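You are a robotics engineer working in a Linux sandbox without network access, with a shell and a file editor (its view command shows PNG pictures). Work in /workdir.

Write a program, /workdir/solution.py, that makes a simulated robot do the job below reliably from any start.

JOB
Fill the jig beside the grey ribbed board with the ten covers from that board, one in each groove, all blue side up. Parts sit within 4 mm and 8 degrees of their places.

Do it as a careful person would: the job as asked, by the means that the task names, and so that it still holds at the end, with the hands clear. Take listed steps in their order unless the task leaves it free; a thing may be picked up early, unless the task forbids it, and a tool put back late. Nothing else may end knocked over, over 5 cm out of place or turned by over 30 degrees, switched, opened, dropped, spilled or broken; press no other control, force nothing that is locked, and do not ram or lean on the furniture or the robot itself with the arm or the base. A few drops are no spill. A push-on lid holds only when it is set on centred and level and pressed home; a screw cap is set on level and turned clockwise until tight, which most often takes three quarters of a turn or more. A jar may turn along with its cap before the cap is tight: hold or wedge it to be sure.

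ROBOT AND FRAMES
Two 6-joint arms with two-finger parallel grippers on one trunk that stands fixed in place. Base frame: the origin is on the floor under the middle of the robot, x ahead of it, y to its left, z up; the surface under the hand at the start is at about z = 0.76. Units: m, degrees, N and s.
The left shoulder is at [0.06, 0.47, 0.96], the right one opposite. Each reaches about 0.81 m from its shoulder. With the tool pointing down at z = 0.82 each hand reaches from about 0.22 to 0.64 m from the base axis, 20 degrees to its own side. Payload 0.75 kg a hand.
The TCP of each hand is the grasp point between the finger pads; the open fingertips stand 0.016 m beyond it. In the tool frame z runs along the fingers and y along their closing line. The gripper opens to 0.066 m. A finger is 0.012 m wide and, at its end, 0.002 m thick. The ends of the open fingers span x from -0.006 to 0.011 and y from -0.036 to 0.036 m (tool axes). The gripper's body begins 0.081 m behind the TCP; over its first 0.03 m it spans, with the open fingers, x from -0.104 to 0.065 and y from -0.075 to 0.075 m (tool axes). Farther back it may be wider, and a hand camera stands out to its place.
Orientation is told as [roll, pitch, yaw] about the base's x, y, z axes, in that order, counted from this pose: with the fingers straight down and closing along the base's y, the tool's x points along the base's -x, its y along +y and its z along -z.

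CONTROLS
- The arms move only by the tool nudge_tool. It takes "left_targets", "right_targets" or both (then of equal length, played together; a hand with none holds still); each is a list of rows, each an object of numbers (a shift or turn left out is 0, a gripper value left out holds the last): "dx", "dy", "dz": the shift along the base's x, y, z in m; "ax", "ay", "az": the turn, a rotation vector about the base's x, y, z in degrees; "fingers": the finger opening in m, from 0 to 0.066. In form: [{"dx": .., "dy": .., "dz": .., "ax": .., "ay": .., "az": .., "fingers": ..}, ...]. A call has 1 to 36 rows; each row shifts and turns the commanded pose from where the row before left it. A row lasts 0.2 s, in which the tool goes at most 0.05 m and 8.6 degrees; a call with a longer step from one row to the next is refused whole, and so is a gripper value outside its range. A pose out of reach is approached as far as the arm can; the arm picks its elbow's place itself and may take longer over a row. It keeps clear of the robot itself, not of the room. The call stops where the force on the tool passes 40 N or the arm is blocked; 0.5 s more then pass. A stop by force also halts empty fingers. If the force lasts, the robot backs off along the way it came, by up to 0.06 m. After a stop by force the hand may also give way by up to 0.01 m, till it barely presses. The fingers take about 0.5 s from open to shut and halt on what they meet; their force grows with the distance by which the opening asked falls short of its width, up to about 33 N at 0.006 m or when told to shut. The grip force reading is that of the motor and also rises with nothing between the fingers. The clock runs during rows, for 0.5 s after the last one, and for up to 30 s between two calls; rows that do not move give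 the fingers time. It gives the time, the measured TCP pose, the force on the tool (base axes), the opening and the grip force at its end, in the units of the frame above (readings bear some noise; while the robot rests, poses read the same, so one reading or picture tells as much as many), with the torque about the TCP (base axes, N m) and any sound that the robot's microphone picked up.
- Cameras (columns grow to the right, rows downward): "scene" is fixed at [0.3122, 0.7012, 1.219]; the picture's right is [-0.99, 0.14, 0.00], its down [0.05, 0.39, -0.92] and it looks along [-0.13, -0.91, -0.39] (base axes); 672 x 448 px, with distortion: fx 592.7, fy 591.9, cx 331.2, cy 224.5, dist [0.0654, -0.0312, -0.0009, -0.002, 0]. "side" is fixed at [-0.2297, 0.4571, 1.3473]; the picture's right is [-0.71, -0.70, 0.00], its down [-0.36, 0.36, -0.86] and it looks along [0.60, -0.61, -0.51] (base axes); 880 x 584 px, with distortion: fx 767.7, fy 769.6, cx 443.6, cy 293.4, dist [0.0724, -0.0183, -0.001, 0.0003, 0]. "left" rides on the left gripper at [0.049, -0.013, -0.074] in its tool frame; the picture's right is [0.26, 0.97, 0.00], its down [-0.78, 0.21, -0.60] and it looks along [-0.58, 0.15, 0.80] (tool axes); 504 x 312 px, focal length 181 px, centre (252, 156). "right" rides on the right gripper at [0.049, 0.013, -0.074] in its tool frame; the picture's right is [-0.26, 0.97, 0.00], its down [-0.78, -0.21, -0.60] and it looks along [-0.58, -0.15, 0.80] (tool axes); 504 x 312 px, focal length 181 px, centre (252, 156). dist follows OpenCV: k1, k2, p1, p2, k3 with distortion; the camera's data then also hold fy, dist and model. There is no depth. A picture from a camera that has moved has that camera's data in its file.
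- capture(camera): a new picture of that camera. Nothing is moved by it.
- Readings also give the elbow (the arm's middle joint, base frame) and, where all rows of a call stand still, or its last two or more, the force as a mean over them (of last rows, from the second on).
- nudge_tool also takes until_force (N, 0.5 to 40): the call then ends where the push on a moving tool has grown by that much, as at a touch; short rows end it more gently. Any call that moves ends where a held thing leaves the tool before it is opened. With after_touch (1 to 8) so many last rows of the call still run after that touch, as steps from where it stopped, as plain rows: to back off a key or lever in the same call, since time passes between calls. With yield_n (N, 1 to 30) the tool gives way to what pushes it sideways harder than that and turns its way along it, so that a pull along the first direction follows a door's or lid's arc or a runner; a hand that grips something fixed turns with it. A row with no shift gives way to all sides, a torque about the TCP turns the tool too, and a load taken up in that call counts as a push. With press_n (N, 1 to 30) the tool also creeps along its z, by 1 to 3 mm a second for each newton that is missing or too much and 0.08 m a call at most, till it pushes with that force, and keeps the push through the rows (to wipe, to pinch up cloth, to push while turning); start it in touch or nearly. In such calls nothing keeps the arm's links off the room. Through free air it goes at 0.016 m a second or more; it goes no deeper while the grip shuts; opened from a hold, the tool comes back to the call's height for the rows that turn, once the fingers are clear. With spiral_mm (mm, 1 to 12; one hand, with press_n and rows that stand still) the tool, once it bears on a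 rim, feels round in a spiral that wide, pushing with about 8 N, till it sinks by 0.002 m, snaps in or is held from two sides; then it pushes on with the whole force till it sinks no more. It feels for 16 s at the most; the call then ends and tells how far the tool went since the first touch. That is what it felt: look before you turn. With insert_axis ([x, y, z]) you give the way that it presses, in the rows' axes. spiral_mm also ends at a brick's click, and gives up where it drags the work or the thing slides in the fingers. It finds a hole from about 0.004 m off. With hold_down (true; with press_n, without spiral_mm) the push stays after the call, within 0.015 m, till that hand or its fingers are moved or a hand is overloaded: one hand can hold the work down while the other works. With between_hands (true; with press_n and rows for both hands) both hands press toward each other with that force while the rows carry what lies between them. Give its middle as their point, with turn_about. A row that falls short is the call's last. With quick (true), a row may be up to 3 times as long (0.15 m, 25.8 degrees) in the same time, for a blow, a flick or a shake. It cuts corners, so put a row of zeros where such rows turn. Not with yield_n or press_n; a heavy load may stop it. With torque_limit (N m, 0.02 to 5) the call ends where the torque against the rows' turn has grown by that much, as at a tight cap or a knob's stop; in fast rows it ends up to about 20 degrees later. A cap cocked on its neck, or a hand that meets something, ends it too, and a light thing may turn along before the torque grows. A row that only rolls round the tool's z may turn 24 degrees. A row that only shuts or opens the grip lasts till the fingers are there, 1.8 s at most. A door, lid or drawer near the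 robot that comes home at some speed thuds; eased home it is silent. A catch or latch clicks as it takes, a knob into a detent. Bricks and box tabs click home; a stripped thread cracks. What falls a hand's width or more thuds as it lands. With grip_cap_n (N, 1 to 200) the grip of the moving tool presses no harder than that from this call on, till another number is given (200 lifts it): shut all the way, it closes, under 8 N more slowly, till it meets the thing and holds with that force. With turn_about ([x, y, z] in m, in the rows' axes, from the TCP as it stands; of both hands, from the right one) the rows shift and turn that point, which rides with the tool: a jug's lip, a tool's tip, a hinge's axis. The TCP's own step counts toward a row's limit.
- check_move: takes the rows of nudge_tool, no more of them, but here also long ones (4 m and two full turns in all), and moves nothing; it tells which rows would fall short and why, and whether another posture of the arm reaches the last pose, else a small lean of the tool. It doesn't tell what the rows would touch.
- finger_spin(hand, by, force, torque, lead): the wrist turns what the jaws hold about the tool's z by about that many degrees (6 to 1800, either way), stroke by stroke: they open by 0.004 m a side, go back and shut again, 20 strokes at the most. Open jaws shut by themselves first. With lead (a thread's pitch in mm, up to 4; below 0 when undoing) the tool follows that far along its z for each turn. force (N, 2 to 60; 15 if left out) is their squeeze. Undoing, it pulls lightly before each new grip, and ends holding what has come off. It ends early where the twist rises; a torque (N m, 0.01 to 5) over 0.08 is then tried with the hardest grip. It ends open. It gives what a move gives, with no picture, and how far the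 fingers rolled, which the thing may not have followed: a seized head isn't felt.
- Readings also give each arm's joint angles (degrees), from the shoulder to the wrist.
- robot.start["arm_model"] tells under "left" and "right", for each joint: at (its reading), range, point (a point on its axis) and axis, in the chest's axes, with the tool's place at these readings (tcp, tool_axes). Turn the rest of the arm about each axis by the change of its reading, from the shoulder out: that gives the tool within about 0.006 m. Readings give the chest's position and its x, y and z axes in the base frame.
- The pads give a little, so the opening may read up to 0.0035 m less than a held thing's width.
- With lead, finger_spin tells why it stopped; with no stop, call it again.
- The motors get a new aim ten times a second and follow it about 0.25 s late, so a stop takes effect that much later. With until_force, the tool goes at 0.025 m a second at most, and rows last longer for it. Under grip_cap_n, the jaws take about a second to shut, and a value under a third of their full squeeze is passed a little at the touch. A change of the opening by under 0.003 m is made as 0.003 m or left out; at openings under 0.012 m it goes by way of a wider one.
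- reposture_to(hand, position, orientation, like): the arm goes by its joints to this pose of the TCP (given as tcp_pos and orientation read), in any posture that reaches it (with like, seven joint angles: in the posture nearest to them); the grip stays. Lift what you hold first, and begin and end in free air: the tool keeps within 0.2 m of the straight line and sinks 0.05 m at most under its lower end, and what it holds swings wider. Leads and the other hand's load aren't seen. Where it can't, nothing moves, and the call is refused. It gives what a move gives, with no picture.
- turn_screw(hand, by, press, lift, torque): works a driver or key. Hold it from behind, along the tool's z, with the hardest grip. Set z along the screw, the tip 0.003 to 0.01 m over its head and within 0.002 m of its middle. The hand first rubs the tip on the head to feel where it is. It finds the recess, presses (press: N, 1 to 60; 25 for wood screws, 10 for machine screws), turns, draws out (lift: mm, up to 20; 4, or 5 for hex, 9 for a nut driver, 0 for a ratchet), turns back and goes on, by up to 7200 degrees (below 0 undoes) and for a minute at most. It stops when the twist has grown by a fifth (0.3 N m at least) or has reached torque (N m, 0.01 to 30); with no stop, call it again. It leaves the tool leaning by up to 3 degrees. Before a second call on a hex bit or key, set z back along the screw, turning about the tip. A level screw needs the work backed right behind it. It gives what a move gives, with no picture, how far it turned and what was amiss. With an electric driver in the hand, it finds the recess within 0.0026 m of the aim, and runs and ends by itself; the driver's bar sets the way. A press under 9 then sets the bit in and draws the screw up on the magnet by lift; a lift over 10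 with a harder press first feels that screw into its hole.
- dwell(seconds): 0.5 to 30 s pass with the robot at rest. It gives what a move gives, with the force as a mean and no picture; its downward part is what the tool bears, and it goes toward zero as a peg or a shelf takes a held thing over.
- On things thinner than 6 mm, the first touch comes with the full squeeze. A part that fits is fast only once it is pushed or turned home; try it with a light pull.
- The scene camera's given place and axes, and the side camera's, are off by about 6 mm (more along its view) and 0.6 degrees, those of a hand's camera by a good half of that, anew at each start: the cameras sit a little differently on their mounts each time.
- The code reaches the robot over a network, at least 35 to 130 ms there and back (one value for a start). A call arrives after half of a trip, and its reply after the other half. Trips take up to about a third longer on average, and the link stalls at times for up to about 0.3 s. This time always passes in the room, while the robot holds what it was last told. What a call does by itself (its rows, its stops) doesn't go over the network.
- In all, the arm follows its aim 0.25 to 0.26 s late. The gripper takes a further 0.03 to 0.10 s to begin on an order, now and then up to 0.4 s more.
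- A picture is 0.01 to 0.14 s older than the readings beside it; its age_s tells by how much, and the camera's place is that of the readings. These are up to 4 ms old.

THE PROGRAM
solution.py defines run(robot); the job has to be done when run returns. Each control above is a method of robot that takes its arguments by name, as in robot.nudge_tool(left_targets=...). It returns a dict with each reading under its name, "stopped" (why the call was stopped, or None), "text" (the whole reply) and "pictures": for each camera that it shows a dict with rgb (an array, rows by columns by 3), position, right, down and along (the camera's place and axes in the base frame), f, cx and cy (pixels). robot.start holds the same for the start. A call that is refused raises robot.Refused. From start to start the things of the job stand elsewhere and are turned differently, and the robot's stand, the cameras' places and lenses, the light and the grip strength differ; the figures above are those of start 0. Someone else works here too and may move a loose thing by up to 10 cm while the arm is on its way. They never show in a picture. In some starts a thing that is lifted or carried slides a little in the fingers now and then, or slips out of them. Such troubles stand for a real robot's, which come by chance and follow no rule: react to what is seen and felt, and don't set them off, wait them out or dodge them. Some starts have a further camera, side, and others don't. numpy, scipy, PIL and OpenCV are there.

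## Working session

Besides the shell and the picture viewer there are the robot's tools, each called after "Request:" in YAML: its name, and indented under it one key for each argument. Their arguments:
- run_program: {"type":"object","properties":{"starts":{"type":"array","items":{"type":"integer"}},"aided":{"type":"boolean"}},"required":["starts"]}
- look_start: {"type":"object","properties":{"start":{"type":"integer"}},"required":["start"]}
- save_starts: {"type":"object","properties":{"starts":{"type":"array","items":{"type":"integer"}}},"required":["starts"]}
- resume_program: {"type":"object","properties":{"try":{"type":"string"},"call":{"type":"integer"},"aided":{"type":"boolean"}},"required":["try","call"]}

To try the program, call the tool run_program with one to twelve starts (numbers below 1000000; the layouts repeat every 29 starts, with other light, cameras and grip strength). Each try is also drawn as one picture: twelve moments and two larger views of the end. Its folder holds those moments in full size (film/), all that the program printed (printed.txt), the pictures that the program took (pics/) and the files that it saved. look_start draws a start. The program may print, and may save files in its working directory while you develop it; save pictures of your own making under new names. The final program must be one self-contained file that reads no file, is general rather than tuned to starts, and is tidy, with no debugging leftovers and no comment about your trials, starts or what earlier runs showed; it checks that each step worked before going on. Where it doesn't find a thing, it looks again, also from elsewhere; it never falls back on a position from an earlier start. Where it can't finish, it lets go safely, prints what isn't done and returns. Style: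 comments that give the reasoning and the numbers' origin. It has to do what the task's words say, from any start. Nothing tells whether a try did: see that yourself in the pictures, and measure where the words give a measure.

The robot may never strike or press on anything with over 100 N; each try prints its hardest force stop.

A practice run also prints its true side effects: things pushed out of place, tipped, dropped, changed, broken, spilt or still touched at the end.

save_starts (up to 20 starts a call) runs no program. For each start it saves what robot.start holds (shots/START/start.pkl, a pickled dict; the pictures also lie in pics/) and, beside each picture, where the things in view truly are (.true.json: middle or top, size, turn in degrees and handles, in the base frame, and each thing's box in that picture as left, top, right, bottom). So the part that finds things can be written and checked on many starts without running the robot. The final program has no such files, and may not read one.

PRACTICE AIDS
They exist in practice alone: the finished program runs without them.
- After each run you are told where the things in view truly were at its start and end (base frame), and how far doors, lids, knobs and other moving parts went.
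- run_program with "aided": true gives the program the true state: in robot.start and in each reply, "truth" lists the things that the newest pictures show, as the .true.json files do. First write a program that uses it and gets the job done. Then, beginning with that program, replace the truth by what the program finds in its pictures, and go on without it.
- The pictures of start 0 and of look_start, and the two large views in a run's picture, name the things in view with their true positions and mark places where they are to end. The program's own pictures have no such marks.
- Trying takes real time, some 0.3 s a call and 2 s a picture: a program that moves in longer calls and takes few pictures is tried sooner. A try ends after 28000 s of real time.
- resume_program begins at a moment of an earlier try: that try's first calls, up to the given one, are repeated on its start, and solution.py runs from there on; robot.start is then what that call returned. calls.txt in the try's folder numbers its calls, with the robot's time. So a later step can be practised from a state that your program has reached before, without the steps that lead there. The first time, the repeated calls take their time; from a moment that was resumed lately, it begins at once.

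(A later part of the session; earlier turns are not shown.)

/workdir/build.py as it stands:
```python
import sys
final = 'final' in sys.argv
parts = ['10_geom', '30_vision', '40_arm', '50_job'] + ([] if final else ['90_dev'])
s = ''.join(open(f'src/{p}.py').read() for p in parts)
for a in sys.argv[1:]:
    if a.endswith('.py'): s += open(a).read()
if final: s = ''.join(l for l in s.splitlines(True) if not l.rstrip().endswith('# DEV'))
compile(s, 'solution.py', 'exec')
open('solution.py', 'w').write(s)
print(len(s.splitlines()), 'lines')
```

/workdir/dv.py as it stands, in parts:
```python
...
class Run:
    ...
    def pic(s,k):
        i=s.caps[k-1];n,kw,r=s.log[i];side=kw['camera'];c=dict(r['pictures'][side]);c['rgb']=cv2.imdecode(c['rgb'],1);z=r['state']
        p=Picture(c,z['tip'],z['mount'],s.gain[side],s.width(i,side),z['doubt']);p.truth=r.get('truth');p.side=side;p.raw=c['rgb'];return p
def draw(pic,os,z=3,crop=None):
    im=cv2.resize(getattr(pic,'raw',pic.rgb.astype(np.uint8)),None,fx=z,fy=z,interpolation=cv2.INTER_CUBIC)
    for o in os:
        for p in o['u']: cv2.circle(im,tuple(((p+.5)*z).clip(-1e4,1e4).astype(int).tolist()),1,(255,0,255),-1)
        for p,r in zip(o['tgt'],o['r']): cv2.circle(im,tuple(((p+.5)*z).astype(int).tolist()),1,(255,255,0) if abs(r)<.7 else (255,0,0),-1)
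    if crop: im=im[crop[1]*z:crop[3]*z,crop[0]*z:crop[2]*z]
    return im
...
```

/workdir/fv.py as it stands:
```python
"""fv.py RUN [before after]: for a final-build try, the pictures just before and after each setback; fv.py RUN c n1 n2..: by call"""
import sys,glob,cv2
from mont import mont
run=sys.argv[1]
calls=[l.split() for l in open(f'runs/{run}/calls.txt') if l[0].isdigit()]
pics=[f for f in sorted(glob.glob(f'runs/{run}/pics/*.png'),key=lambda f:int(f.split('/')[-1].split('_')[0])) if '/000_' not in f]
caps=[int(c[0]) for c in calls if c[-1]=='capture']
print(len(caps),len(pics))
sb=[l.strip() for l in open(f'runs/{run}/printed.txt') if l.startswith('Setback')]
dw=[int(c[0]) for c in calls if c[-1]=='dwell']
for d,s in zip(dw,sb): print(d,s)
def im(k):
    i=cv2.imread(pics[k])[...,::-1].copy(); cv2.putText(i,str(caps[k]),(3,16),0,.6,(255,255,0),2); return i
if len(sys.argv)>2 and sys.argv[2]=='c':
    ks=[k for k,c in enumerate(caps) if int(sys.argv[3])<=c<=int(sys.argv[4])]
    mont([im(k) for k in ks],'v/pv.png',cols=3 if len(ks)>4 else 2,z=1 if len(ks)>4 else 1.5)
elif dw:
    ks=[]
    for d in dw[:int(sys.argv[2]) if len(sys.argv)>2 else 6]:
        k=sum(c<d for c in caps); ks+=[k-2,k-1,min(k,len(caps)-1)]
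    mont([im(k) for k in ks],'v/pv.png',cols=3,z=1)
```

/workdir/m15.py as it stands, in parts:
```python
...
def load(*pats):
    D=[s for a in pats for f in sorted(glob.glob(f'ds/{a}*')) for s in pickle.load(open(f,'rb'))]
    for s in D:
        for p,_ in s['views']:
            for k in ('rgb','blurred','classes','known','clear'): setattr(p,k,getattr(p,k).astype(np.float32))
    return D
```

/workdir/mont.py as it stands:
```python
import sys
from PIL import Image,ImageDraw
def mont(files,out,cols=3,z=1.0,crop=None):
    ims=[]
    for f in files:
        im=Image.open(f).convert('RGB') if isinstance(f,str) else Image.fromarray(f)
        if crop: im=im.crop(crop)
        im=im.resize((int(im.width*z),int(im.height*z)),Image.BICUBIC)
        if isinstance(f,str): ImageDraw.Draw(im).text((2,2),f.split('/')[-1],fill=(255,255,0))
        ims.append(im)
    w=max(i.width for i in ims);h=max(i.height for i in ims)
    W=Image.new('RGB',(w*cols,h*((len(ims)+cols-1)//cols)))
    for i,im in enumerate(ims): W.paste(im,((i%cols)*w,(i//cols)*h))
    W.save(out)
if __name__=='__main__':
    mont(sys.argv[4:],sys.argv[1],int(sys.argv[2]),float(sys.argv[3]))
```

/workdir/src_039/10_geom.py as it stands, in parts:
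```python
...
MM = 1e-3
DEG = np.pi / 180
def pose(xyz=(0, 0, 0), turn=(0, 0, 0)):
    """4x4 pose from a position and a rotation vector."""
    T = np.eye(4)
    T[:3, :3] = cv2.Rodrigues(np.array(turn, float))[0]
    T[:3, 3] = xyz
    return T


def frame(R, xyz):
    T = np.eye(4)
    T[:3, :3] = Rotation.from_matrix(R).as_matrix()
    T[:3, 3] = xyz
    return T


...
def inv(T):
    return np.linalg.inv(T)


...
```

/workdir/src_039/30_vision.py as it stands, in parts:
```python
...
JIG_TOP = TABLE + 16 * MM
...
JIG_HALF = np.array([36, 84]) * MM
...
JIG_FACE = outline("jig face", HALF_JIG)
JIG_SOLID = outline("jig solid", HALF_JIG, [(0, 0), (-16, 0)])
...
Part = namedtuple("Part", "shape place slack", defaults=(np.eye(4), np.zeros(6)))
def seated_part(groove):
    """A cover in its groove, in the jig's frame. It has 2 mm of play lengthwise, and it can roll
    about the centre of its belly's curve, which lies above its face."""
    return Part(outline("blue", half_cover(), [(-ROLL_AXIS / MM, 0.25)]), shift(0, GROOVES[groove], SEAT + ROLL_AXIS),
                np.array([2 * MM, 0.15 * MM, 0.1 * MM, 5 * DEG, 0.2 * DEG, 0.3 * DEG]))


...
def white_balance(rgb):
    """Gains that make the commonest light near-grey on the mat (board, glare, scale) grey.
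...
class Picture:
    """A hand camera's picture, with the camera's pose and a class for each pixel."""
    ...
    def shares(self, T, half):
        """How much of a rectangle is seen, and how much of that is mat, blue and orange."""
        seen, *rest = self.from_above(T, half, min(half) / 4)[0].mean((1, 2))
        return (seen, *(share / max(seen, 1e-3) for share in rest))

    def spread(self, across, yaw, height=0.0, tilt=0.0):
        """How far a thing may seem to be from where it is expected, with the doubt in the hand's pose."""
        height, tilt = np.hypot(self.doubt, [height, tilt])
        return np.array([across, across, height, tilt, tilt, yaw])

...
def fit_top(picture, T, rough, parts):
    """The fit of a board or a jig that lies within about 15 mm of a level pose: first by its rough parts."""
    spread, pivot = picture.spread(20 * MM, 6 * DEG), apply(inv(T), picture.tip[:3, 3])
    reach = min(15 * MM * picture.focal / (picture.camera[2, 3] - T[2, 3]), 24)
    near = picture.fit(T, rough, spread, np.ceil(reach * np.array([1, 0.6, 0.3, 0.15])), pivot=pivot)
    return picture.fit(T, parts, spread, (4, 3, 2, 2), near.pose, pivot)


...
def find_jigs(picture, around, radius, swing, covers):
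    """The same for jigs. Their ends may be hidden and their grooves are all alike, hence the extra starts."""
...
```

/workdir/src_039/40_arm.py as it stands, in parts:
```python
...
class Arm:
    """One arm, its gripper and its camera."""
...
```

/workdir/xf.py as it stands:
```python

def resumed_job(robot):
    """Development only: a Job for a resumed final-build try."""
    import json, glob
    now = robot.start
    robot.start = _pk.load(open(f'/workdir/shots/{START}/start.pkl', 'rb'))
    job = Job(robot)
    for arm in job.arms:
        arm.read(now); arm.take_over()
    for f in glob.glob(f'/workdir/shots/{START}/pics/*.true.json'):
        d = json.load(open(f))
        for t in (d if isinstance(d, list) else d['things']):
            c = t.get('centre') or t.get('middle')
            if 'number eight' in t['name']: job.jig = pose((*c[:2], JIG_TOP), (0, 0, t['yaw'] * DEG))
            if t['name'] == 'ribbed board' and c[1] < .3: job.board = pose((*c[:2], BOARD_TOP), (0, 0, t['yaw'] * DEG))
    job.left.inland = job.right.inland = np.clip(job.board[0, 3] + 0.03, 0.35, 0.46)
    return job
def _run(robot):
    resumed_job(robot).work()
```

View /workdir/v/pv.png

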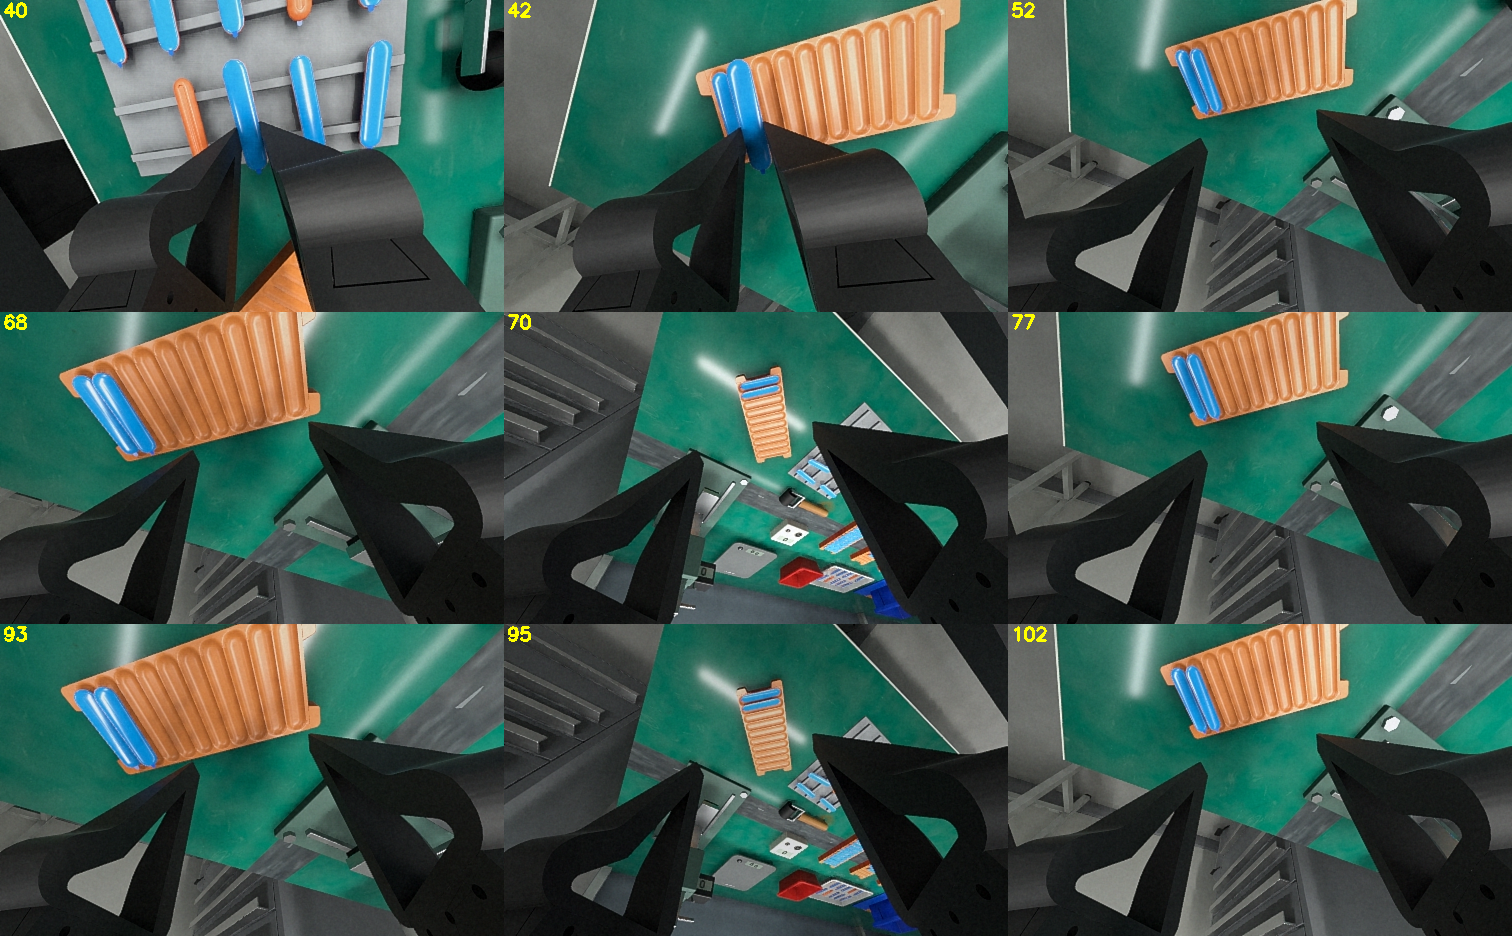

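Request:
save_starts:
  starts: [106,109]

```text
shots/106: start.pkl, pics/000_scene.true.json, pics/000_right.true.json, pics/000_left.true.json, pics/000_side.true.json
shots/109: start.pkl, pics/000_scene.true.json, pics/000_right.true.json, pics/000_left.true.json, pics/000_side.true.json
```

```bash
cd /workdir && ls runs/039_start109/pics | head -30; python3 - <<'E'
import cv2,glob,numpy as np
from mont import mont
def pics(run): return [f for f in sorted(glob.glob(f'runs/{run}/pics/*.png'),key=lambda f:int(f.split('/')[-1].split('_')[0])) if '/000_' not in f]
ims=[]
for run,ks in (('039_start109',(3,4,8,9)),('039_start108',(3,4,8,9))):
    p=pics(run)
    for k in ks[:3]:
        ims.append(cv2.imread(p[k])[:220,90:410,::-1].copy())
mont(ims,'v/pv.png',cols=3,z=2)
E
```

```text
000_left.json
000_left.png
000_right.json
000_right.png
000_scene.json
000_scene.png
000_side.json
000_side.png
007_left.json
007_left.png
009_left.json
009_left.png
014_right.json
014_right.png
018_right.json
018_right.png
026_right.json
026_right.png
029_right.json
029_right.png
031_right.json
031_right.png
035_right.json
035_right.png
038_right.json
038_right.png
047_right.json
047_right.png
054_right.json
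054_right.png
```

View /workdir/v/pv.png

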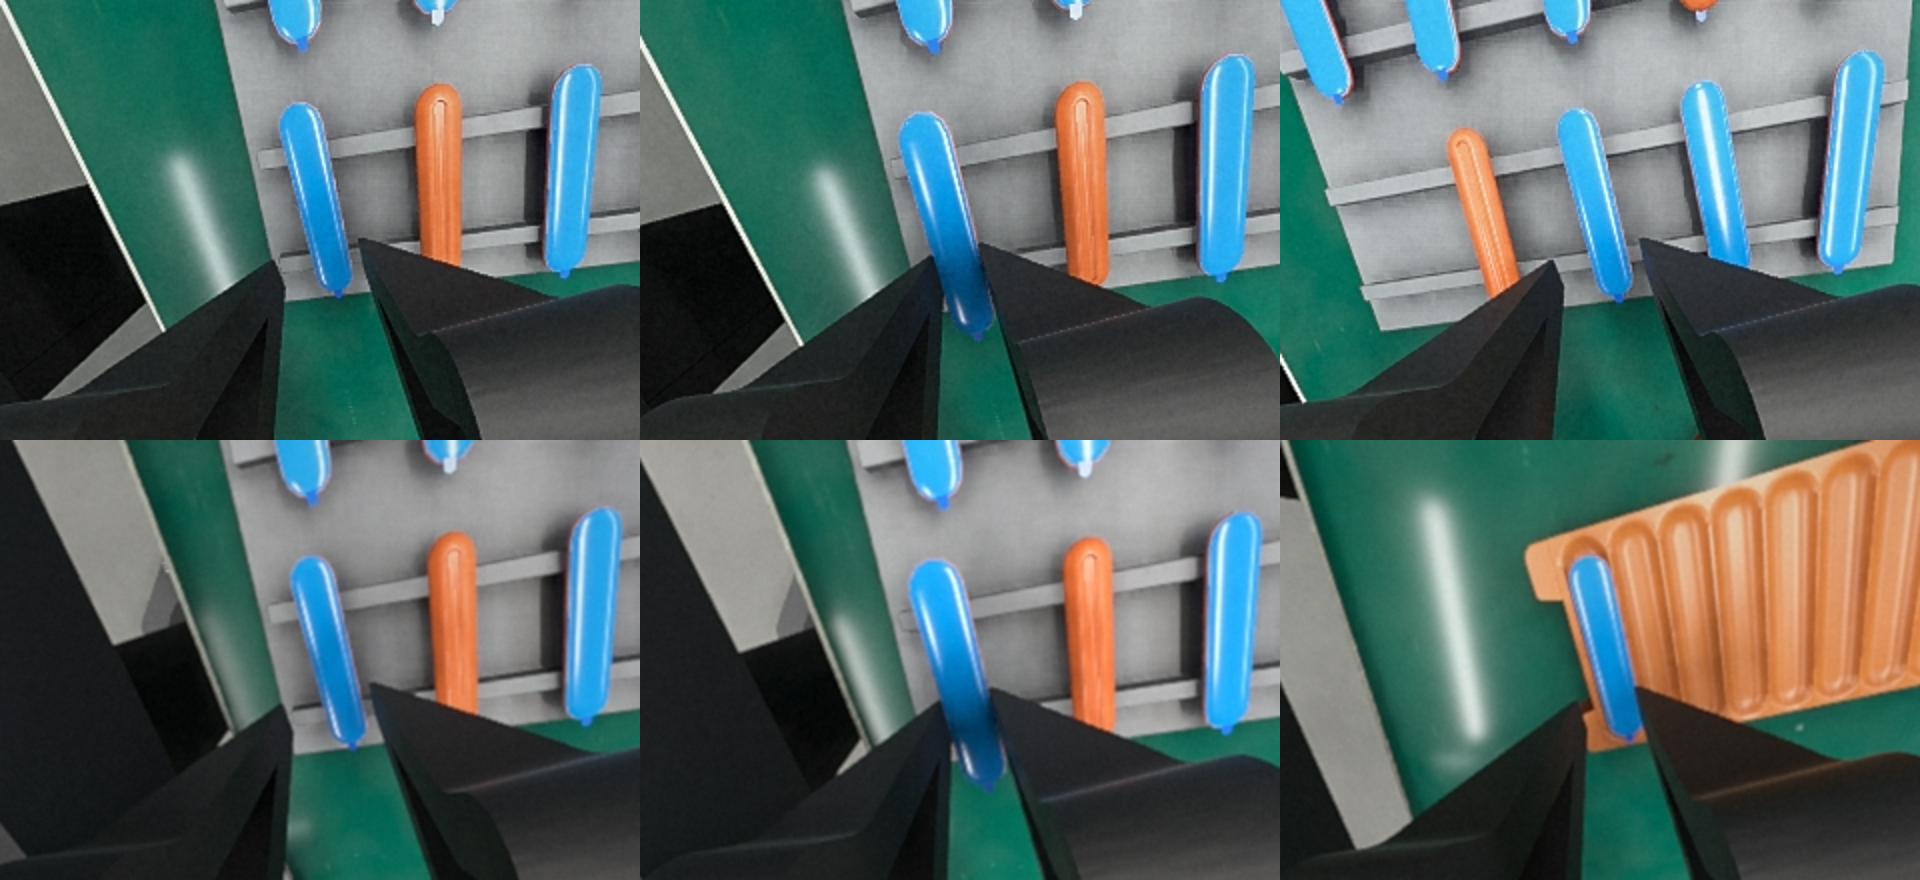

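```bash
cd /workdir && sed -n 40,75p runs/039_start109/calls.txt; cat src/90_dev*; cat > x20.py <<'E'

START=109
MOST_SETBACKS=1
E
python3 build.py xf.py x20.py
```

```text
40 101.4 s capture
41 107.3 s nudge_tool
42 107.4 s capture
43 110.6 s nudge_tool
44 113.8 s nudge_tool
45 117.3 s nudge_tool
46 118.4 s dwell
47 119.2 s reposture_to
48 120.0 s reposture_to
49 121.4 s nudge_tool
50 123.0 s nudge_tool
51 127.2 s nudge_tool
52 127.2 s capture
53 131.7 s nudge_tool
54 131.8 s capture
55 138.6 s nudge_tool
56 138.7 s capture
57 145.6 s nudge_tool
58 145.7 s capture
59 150.6 s nudge_tool
60 150.7 s capture
61 157.7 s nudge_tool
62 157.8 s capture
63 165.1 s nudge_tool
64 165.1 s capture
65 172.0 s nudge_tool
66 172.1 s capture
67 179.2 s nudge_tool
68 179.2 s capture
69 186.1 s nudge_tool
70 186.2 s capture
71 187.5 s dwell
72 188.3 s reposture_to
73 189.1 s reposture_to
74 190.3 s nudge_tool
75 191.9 s nudge_tool


import pickle as _pk, copy as _cp, time as _tm
np.set_printoptions(precision=1, suppress=True, linewidth=220)
_SPY = []; INJECT = 0; DROPS = 3; SEED = 0
def note(*a): print(f'[{len(_SPY[0].log) if _SPY else 0}]', *a)
def trace(p):
    s = _SPY[0]; s.pics += 1
    s.log[-1][2]['state'] = dict(tip=p.tip.copy(), mount=p.mount.copy(), doubt=np.array(p.doubt))
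    note('  picture', s.pics, s.log[-1][1]['camera'])
class Spy:
    """Development only: records calls and replies."""
    def __init__(s, r): s._r = r; s.log = []; s.start = r.start; s.Refused = r.Refused; s.pics = s.drops = 0; s.last = {k: v for k, v in r.start.items() if k != "pictures"}; s.rng = np.random.default_rng(int(abs(r.start["left_tcp_pos"][0] * 1e4 + r.start["right_tcp_pos"][1] * 7e5)) + SEED)
    def __getattr__(s, name):
        f = getattr(s._r, name)
        def call(**kw):
            side = 'left' if 'left_targets' in kw else 'right'
            rows = kw.get(side + '_targets', []); L = s.last
            k = s.rng.geometric(INJECT) if INJECT and s.drops < DROPS else 99
            if k <= len(rows) and len(rows) > 3 and 'fingers' not in rows[0] and .0085 < L[side + '_width'] < .015 and L[side + '_gripper_force'] > 5:
                rows = [dict(r) for r in rows[:k]]; rows[max(k - 2, 0)]['fingers'] = .02
                f(**{side + '_targets': rows}); d = f(**{side + '_targets': [dict(fingers=0)] * 3})
                d['injected'] = True; s.drops += 1; note('inject')
                s.log.append((name, {side + '_targets': rows}, dict(L, pictures=None)))
            else: d = f(**kw)
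            if 'left_width' in d: s.last = {k: v for k, v in d.items() if k != 'pictures'}
            e = {k: v for k, v in d.items() if k not in ('pictures',)}
            if d.get('pictures'):
                e['pictures'] = {c: dict(p, rgb=cv2.imencode('.png', p['rgb'])[1]) for c, p in d['pictures'].items()}
            s.log.append((name, _cp.deepcopy(kw), e)); return d
        return call
_run = run
def run(robot):
    spy = Spy(robot); _SPY[:] = [spy]
    try: _run(spy)
    except BaseException:
        import traceback; print(traceback.format_exc())
    finally:
        _pk.dump((spy.start, spy.log), open('log.pkl', 'wb'))
        print('cpu', _tm.process_time())
        print('\n' * 4000)
1822 lines
```

Request:
resume_program:
  try: "039_start109"
  call: 50
  aided: true

```text
start 109: the program ran to its end; ended at 192 s after 27 calls; force stops 0; side effects: none; picture: runs/041_start109/film.png
truly, at the start (base frame, m): grooved jig number eight middle [0.427, -0.105, 0.768], turned 135.0 degrees; moulded cover middle [0.338, 0.134, 0.773], turned -91.0 degrees; moulded cover middle [0.332, 0.059, 0.773], turned -90.0 degrees; moulded cover middle [0.377, 0.131, 0.773], turned -97.0 degrees; moulded cover middle [0.371, 0.055, 0.773], turned -93.0 degrees; moulded cover middle [0.416, 0.13, 0.773], turned -93.0 degrees; moulded cover middle [0.409, 0.051, 0.773], turned -89.0 degrees; moulded cover middle [0.455, 0.127, 0.773], turned -95.0 degrees; moulded cover middle [0.448, 0.048, 0.773], turned -88.0 degrees; moulded cover middle [0.493, 0.122, 0.773], turned -101.0 degrees; moulded cover middle [0.487, 0.045, 0.773], turned -99.0 degrees; ribbed board middle [0.413, 0.091, 0.765], turned -94.0 degrees; press lever middle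 [0.659, -0.17, 1.078], turned to -0.0 degrees (shut 0.0, open 80.0); roller wheel middle [0.56, 0.05, 0.775], turned to 0.4 degrees (shut 0.0, open 360.0); press ram middle [0.67, -0.13, 0.875], slid to 0.0 (shut 0.0, open 0.028); hand roller middle [0.56, 0.112, 0.772], turned -90.0 degrees
truly, at the end (base frame, m): grooved jig number eight middle [0.427, -0.105, 0.768], turned 135.0 degrees; moulded cover middle [0.338, 0.134, 0.773], turned -91.0 degrees; moulded cover middle [0.377, -0.154, 0.777], turned -45.0 degrees; moulded cover middle [0.377, 0.131, 0.773], turned -97.0 degrees; moulded cover middle [0.371, 0.055, 0.773], turned -93.0 degrees; moulded cover middle [0.416, 0.13, 0.773], turned -93.0 degrees; moulded cover middle [0.388, -0.145, 0.777], turned -45.0 degrees; moulded cover middle [0.455, 0.127, 0.773], turned -95.0 degrees; moulded cover middle [0.448, 0.048, 0.773], turned -88.0 degrees; moulded cover middle [0.493, 0.122, 0.773], turned -101.0 degrees; moulded cover middle [0.487, 0.045, 0.773], turned -99.0 degrees; plastic cover middle [0.548, 0.33, 0.776], turned -90.0 degrees; plastic cover middle [0.563, 0.331, 0.776], turned -90.0 degrees; plastic cover middle [0.549, 0.494, 0.776], turned -94.0 degrees; plastic cover middle [0.578, 0.33, 0.776], turned -90.0 degrees; plastic cover middle [0.563, 0.492, 0.776], turned -94.0 degrees
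truly, parts that move: press lever turns from 0 (shut) to 80 (open) degrees: -0 at the start, -0 to -0 on the way, -0 at the end; roller wheel turns from 0 (shut) to 360 (open) degrees: 0.4 at the start, 0.4 to 0.4 on the way, 0.4 at the end; press ram slides from 0 (shut) to 28 (open) mm: 0 at the start, 0 to 0 on the way, 0 at the end; clear key slides from 0 (shut) to 2 (open) mm: -0 at the start, -0 to -0 on the way, -0 at the end; plus-one key slides from 0 (shut) to 2 (open) mm: -0 at the start, -0 to -0 on the way, -0 at the end
```

```bash
cd /workdir && grep -v "^$" runs/041_start109/printed.txt | grep -v band | head -70
```

```text
[8]   picture 1 right
[8]    level 161 0.86 turn [1.5 0.5] rise 1.0 tilt [1.5 0.5] lift 1.0 doubt [0.7 0.5]
[8]   jig [ 427.6 -105.2  776. ] 131.6
[8]     roll 8 [-1.3  0.5 -0.4 40.5  0.  -0.2] 2.7 58 1.0
[8]     roll 9 [ 0.7  0.2 -0.1 39.9 -0.3 -0.7] 2.9 58 1.0
[8]     cover True [ 360.7 -158.3  778.1] 80 1 0.02
[8]      gap 0.05714285714285714
[11]   picture 2 right
[13]   picture 3 right
[13]    level 268 0.87 turn [-0.9  1.1] rise -2.3 tilt [0.5 1.7] lift -1.3 doubt [1.8 1. ]
[13]   jig [ 427.2 -114.6  776. ] 131.3
[15]   picture 4 right
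[17]   picture 5 right
[17]    level 270 0.88 turn [ 0.  -0.2] rise -0.7 tilt [0.6 1.4] lift -2.0 doubt [1.5 0.7]
[17]   jig [ 428.  -114.2  776. ] 131.3
[19]   picture 6 right
[21]   picture 7 right
[21]    level 271 0.88 turn [ 0.1 -0. ] rise -0.5 tilt [0.6 1.4] lift -2.5 doubt [1.3 0.6]
[21]   jig [ 428.2 -114.   776. ] 131.3
Setback: the jig isn't to be seen from close above.
Not done: groove 1 has no cover with its blue side up; groove 2 has no cover with its blue side up; groove 3 has no cover with its blue side up; groove 4 has no cover with its blue side up; groove 5 has no cover with its blue side up; groove 6 has no cover with its blue side up; groove 7 has no cover with its blue side up; groove 8 has no cover with its blue side up.
cpu 3.07560946
```

```bash
cd /workdir && cat > n1.py <<'E'
from dv import *
import dv
R=Run('041_start109')
R.gain={k:white_balance(pickle.load(open('shots/109/start.pkl','rb'))['pictures'][k]['rgb']) for k in ('left','right')}
p=R.pic(2)
jig=pose((.4276,-.1052,JIG_TOP),(0,0,131.6*DEG))
os=[]
for parts in ([],[seated_part(8),seated_part(9)]):
    fit=fit_top(p,jig,[Part(JIG_SOLID)],[Part(JIG_FACE),*parts]); print(fit.count,fit.share,fit.pose[:3,3],[(f.count,round(f.share,2)) for f in fit.parts],p.shares(fit.pose, JIG_HALF - [2 * MM, 9 * MM]))
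    os.append(draw(p,[p.debug],3,(30,0,360,180)))
    print(len(find_jigs(p,jig,.04,60,parts)))
mont(os,'v/pv.png',cols=2,z=1)
E
python3 n1.py
```

```text
146 0.8439306358381503 [ 0.43 -0.1   0.78] [(np.int64(146), np.float64(0.84))] (np.float32(0.9880814), np.float32(0.002404388), np.float32(0.16495489), np.float32(0.8183762))
6
176 0.6111111111111112 [ 0.43 -0.1   0.78] [(np.int64(141), np.float64(0.82)), (np.int64(28), np.float64(0.48)), (np.int64(7), np.float64(0.12))] (np.float32(0.9883041), np.float32(0.0064718933), np.float32(0.1641434), np.float32(0.8165681))
0
```

View /workdir/v/pv.png

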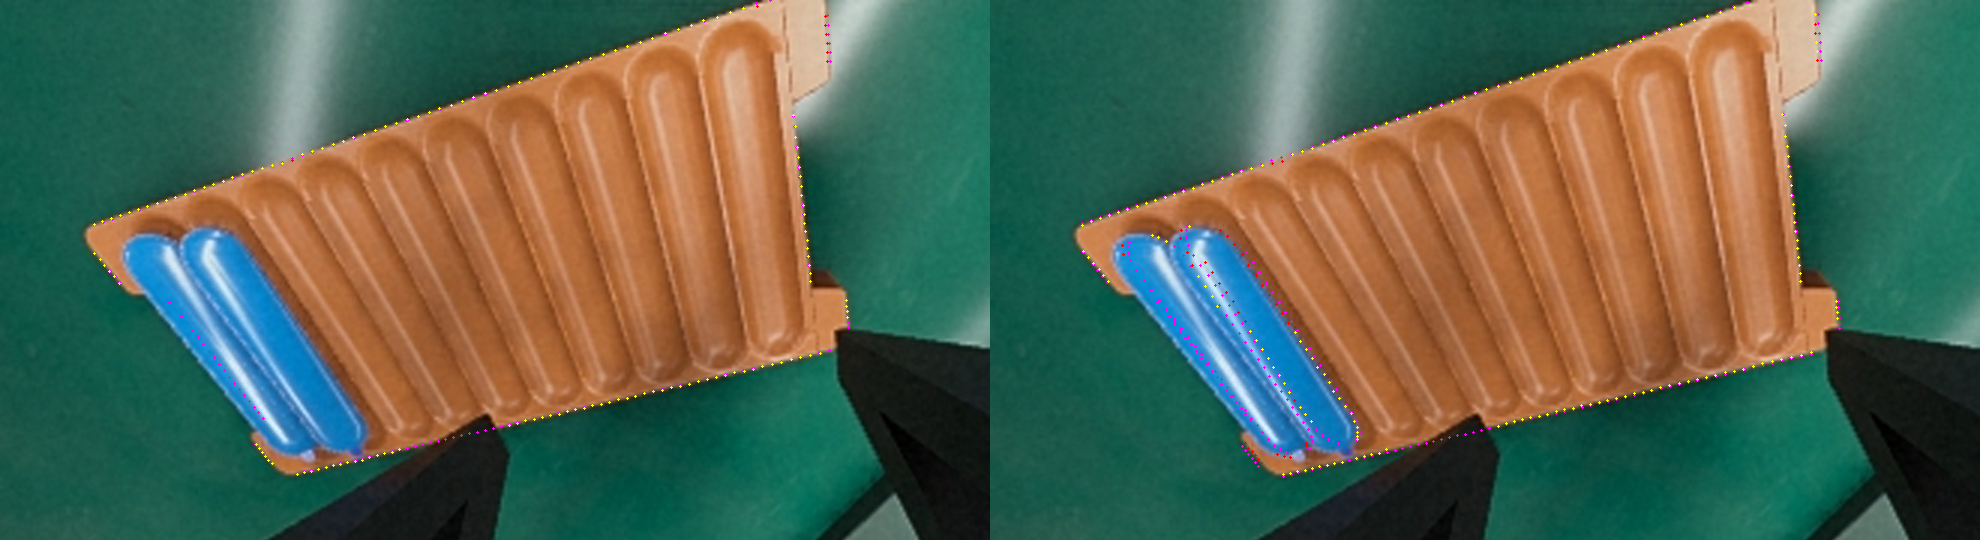

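```bash
cd /workdir && python3 fv.py 039_start106 3
```

```text
137 137
154 Setback: a cover may not lie level in its groove.
201 Setback: the jig isn't where it was.
267 Setback: the jig isn't where it was.
```

View /workdir/v/pv.png

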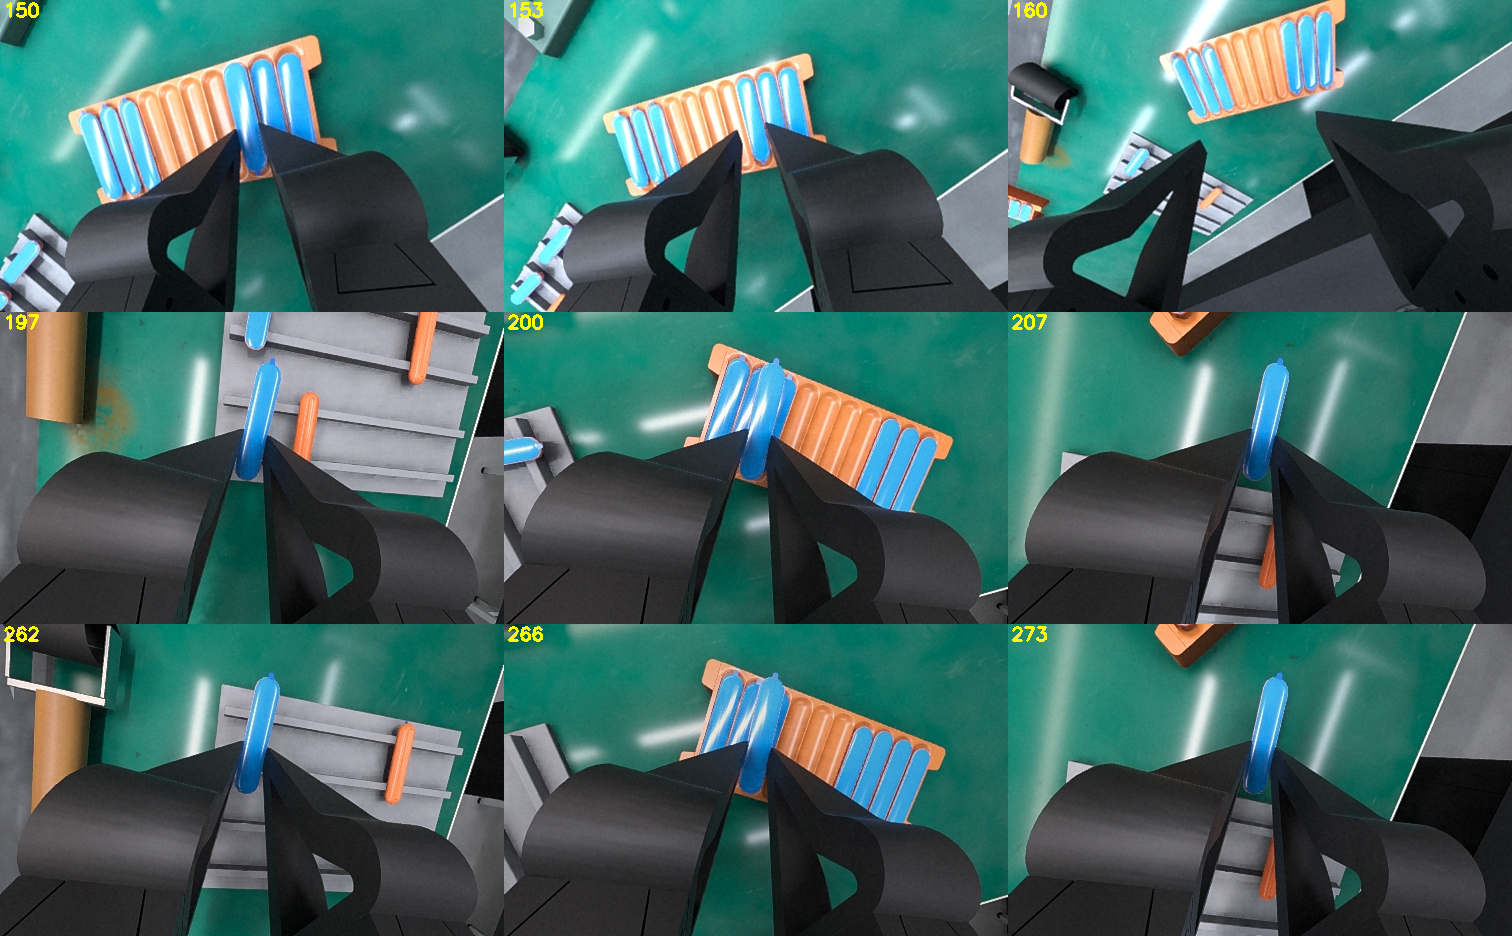

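```bash
cd /workdir && cat > fp.py <<'E'
"""Pictures of a final-build try, rebuilt offline"""
from dv import *
import json,glob
class FakeRobot: pass
class Final:
    def __init__(s,run,start):
        s.run=run; r=FakeRobot(); r.start=pickle.load(open(f'shots/{start}/start.pkl','rb')); s.arms={k:Arm(r,k) for k in ('left','right')}; s.given={}
        for k,a in s.arms.items():
            sh=r.start['pictures'][k]; s.given[k]=inv(a.tip)@frame(np.array([sh["right"],sh["down"],sh["along"]]).T,sh["position"])
        calls=[l.split() for l in open(f'runs/{run}/calls.txt') if l[0].isdigit()]
        pics=[f for f in sorted(glob.glob(f'runs/{run}/pics/*.png'),key=lambda f:int(f.split('/')[-1].split('_')[0])) if '/000_' not in f]
        s.files=dict(zip([int(c[0]) for c in calls if c[-1]=='capture'],pics))
    def pic(s,call,width,doubt=(6*MM,3*DEG)):
        f=s.files[call]; side=f.split('_')[-1][:-4]; sh=json.load(open(f[:-3]+'json')); sh['rgb']=cv2.imread(f)[...,::-1].copy(); a=s.arms[side]
        cam=frame(np.array([sh["right"],sh["down"],sh["along"]]).T,sh["position"])
        return Picture(sh,cam@inv(s.given[side]),a.mount,a.gain,width,np.array(doubt))
E
grep -h "number eight" -A12 shots/106/pics/000_left.true.json | tr -d ' \n' | head -c 400; echo; cat runs/039_start106/pics/007_left.json | tr -d ' \n'
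```

```text
{"time_s":0.0,"things":[{"name":"groovedjignumbereight","centre":[0.414,-0.109,0.768],"size":[0.072,0.168,0.016],"yaw":-32.0,"tilt":0,"foot_top_z":[0.76,0.776],"box":[0,0,91,104]},{"name":"mouldedcover","centre":[0.294,0.156,0.773],"size":[0.062,0.013,0.005],"yaw":-83.0,"tilt":0,"foot_top_z":[0.771,0.776],"box":[187,6,233,27]},{"name":"mouldedcover","centre":[0.298,0.081,0.773],"size":[0.062,0.013cat: runs/039_start106/pics/007_left.json: No such file or directory
```

```bash
cd /workdir && cat > n2.py <<'E'
from fp import *
F=Final('039_start106',106)
os=[]
for call,fl in ((200,[0,1,2,7,8,9]),(266,[0,1,2,3,7,8,9]),(266,[0,1,2,6,7,8,9])):
    p=F.pic(call,.012)
    jig=pose((.414,-.109,JIG_TOP),(0,0,-32*DEG))
    fs=find_jigs(p,jig,.04,60,[]); print(call,[(f.count,round(f.share,2)) for f in fs])
    if not fs: 
        fs=[fit_top(p,jig,[Part(JIG_SOLID)],[Part(JIG_FACE)])]
    f=max(fs,key=lambda f:f.count); print(f.pose[:3,3]/MM,f.count,f.share)
    parts=[seated_part(g) for g in fl]
    print([(f.count,round(f.share,2)) for f in find_jigs(p,jig,.04,60,parts)])
    fit=p.fit(f.pose,[Part(JIG_FACE),*parts],p.spread(20*MM,6*DEG),(4,3,2,2)); print(fit.count,fit.share,[(int(f.count),round(float(f.share),2)) for f in fit.parts],p.shares(fit.pose, JIG_HALF - [2 * MM, 9 * MM]))
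    os.append(draw(p,[p.debug],3,(160,20,470,220)))
mont(os,'v/pv.png',cols=2,z=1)
E
python3 n2.py
```

```text
200 [(np.int64(113), np.float64(0.95)), (np.int64(113), np.float64(0.95)), (np.int64(113), np.float64(0.95)), (np.int64(113), np.float64(0.95))]
[ 399.6  -125.43  781.23] 113 0.9495798319327731
[(np.int64(328), np.float64(0.86)), (np.int64(329), np.float64(0.86)), (np.int64(329), np.float64(0.86)), (np.int64(329), np.float64(0.86))]
330 0.8638743455497382 [(111, 0.94), (48, 0.96), (48, 0.98), (46, 1.0), (16, 0.41), (19, 0.5), (42, 1.0)] (np.float32(0.69728845), np.float32(0.0006142607), np.float32(0.4323003), np.float32(0.4505643))
266 [(np.int64(112), np.float64(0.96)), (np.int64(112), np.float64(0.96)), (np.int64(112), np.float64(0.96)), (np.int64(112), np.float64(0.96))]
[ 399.6  -125.61  781.38] 112 0.9572649572649573
[(np.int64(380), np.float64(0.92)), (np.int64(382), np.float64(0.93)), (np.int64(377), np.float64(0.92)), (np.int64(381), np.float64(0.92))]
378 0.9197080291970803 [(112, 0.95), (48, 0.98), (47, 1.0), (45, 1.0), (39, 1.0), (22, 0.61), (23, 0.66), (42, 1.0)] (np.float32(0.68421054), np.float32(0.0020699785), np.float32(0.4607038), np.float32(0.38407284))
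266 [(np.int64(112), np.float64(0.96)), (np.int64(112), np.float64(0.96)), (np.int64(112), np.float64(0.96)), (np.int64(112), np.float64(0.96))]
[ 399.6  -125.61  781.38] 112 0.9572649572649573
[(np.int64(340), np.float64(0.84)), (np.int64(341), np.float64(0.85)), (np.int64(340), np.float64(0.84)), (np.int64(340), np.float64(0.85))]
340 0.845771144278607 [(112, 0.95), (48, 0.98), (47, 1.0), (45, 1.0), (0, 0.0), (23, 0.64), (23, 0.68), (42, 1.0)] (np.float32(0.68421054), np.float32(0.0020699785), np.float32(0.46103767), np.float32(0.38286257))
```

View /workdir/v/pv.png

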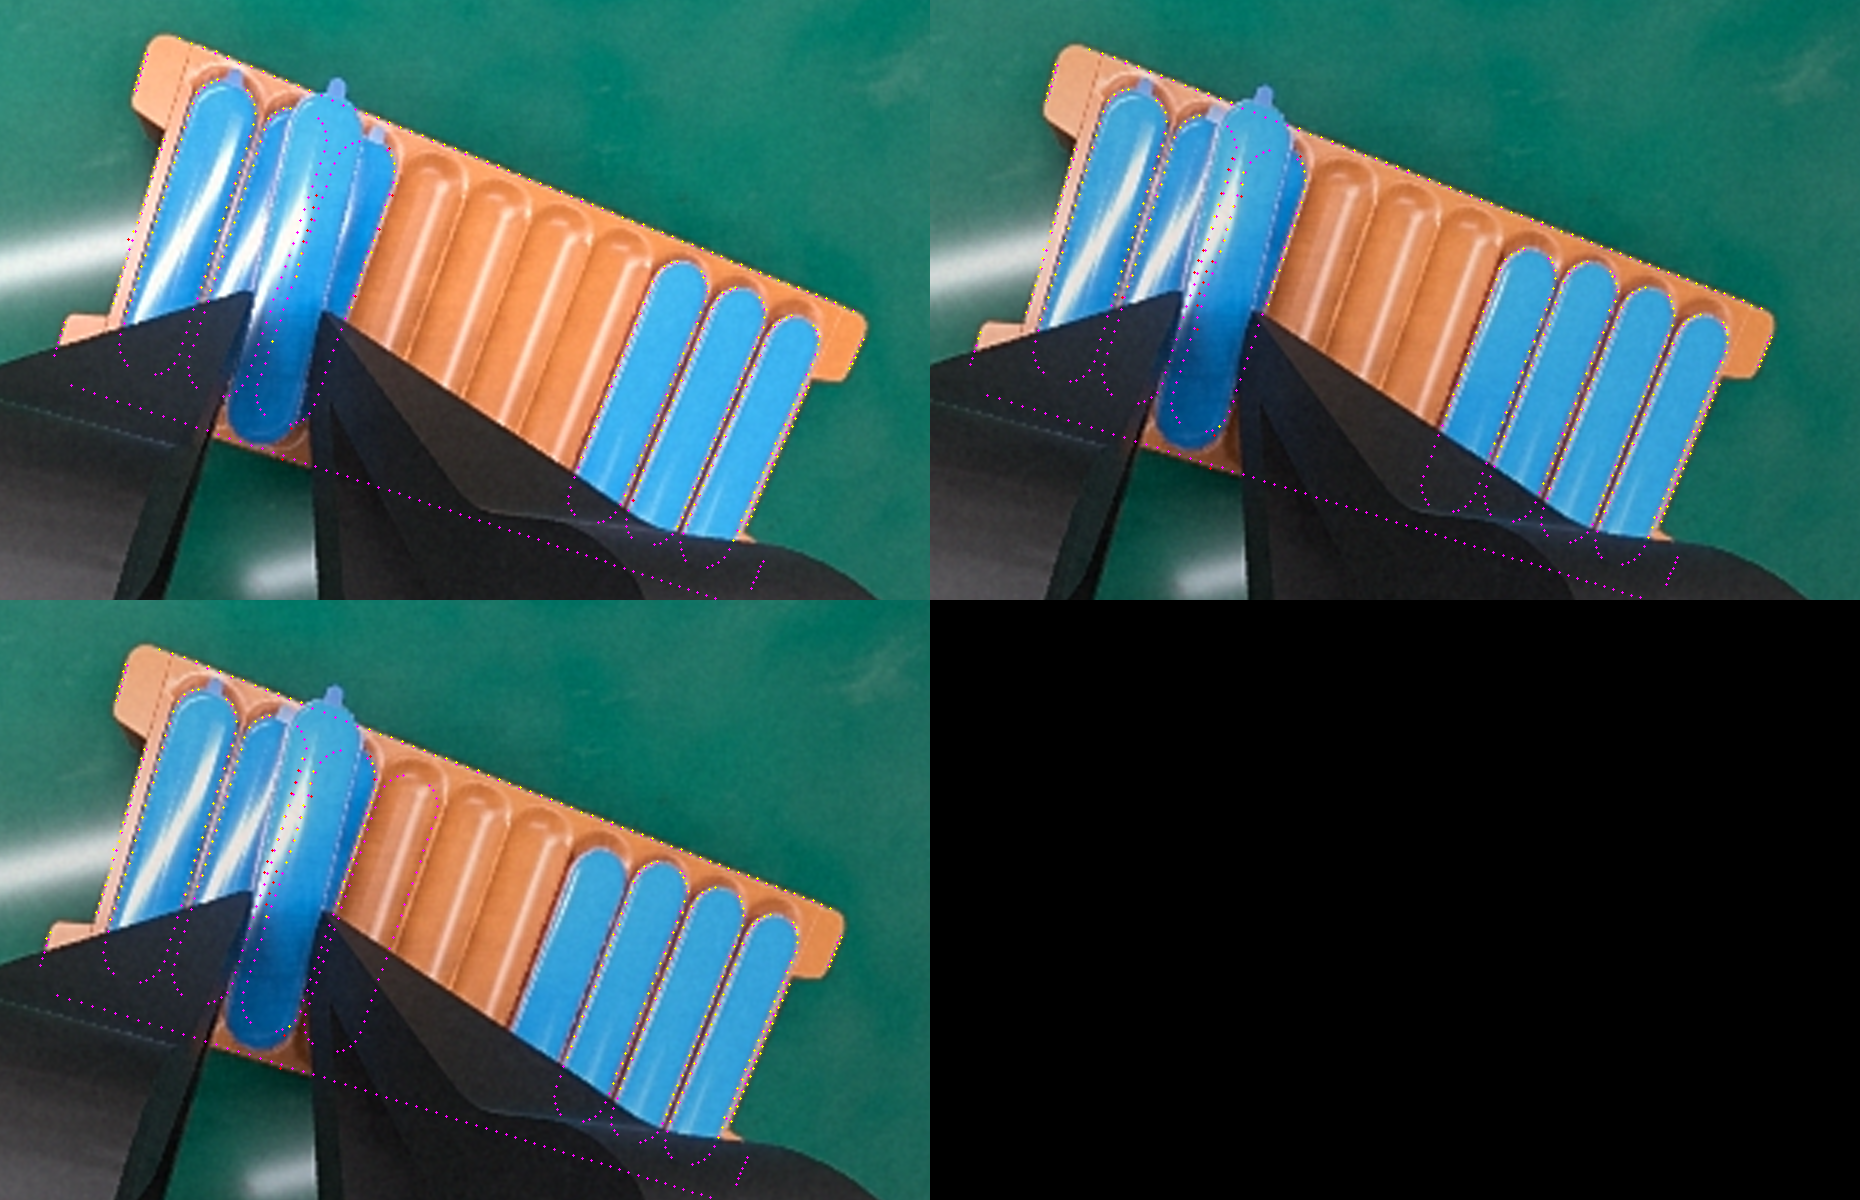

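```bash
cd /workdir && sed -n 153,162p runs/039_start106/calls.txt; cat > x20.py <<'E'

START=106
MOST_SETBACKS=1
MOST_STEPS=6
E
python3 build.py xf.py x20.py
```

```text
153 427.7 s capture
154 429.0 s dwell
155 429.8 s reposture_to
156 430.6 s reposture_to
157 431.7 s nudge_tool
158 433.3 s nudge_tool
159 437.9 s nudge_tool
160 438.0 s capture
161 442.4 s nudge_tool
162 442.5 s capture
1823 lines
```

Request:
resume_program:
  try: "039_start106"
  call: 158

```text
start 106: the program ran to its end; ended at 603 s after 62 calls; force stops 0; side effects: none; picture: runs/042_start106/film.png
truly, at the start (base frame, m): grooved jig number eight middle [0.414, -0.109, 0.768], turned -32.0 degrees; moulded cover middle [0.294, 0.156, 0.773], turned -83.0 degrees; moulded cover middle [0.298, 0.081, 0.773], turned -82.0 degrees; moulded cover middle [0.333, 0.158, 0.773], turned -89.0 degrees; moulded cover middle [0.337, 0.082, 0.773], turned -86.0 degrees; moulded cover middle [0.372, 0.163, 0.773], turned -85.0 degrees; moulded cover middle [0.376, 0.083, 0.773], turned -82.0 degrees; moulded cover middle [0.411, 0.165, 0.773], turned -88.0 degrees; moulded cover middle [0.415, 0.086, 0.773], turned -80.0 degrees; moulded cover middle [0.45, 0.164, 0.773], turned -93.0 degrees; moulded cover middle [0.454, 0.087, 0.773], turned -92.0 degrees; ribbed board middle [0.374, 0.123, 0.765], turned -87.0 degrees; plastic cover middle [0.548, 0.33, 0.776], turned -90.0 degrees; plastic cover middle [0.563, 0.331, 0.776], turned -90.0 degrees; press lever middle [0.659, -0.17, 1.078], turned to -0.0 degrees (shut 0.0, open 80.0); hand roller middle [0.56, 0.113, 0.772], turned -90.0 degrees
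truly, at the end (base frame, m): grooved jig number eight middle [0.414, -0.109, 0.768], turned -32.0 degrees; moulded cover middle [0.45, -0.053, 0.776], turned -32.0 degrees; moulded cover middle [0.379, -0.166, 0.776], turned 149.0 degrees; moulded cover middle [0.442, -0.065, 0.776], turned -32.0 degrees; moulded cover middle [0.337, 0.082, 0.773], turned -85.0 degrees; moulded cover middle [0.434, -0.078, 0.776], turned -32.0 degrees; moulded cover middle [0.387, -0.154, 0.776], turned 149.0 degrees; moulded cover middle [0.41, 0.164, 0.773], turned -88.0 degrees; moulded cover middle [0.396, -0.141, 0.776], turned 149.0 degrees; moulded cover middle [0.371, -0.022, 0.762], turned -85.0 degrees; moulded cover middle [0.454, 0.087, 0.773], turned -92.0 degrees; plastic cover middle [0.548, 0.33, 0.776], turned -90.0 degrees; plastic cover middle [0.563, 0.331, 0.776], turned -90.0 degrees; plastic cover middle [0.549, 0.494, 0.776], turned -94.0 degrees; plastic cover middle [0.578, 0.331, 0.776], turned -90.0 degrees; ribbed board middle [0.374, 0.123, 0.765], turned -87.0 degrees
truly, parts that move: press lever turns from 0 (shut) to 80 (open) degrees: -0 at the start, -0 to -0 on the way, -0 at the end; roller wheel turns from 0 (shut) to 360 (open) degrees: 0.4 at the start, 0.4 to 0.4 on the way, 0.4 at the end; clear key slides from 0 (shut) to 2 (open) mm: -0 at the start, -0 to -0 on the way, -0 at the end; press ram slides from 0 (shut) to 28 (open) mm: 0 at the start, 0 to 0 on the way, 0 at the end; plus-one key slides from 0 (shut) to 2 (open) mm: -0 at the start, -0 to -0 on the way, -0 at the end
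```

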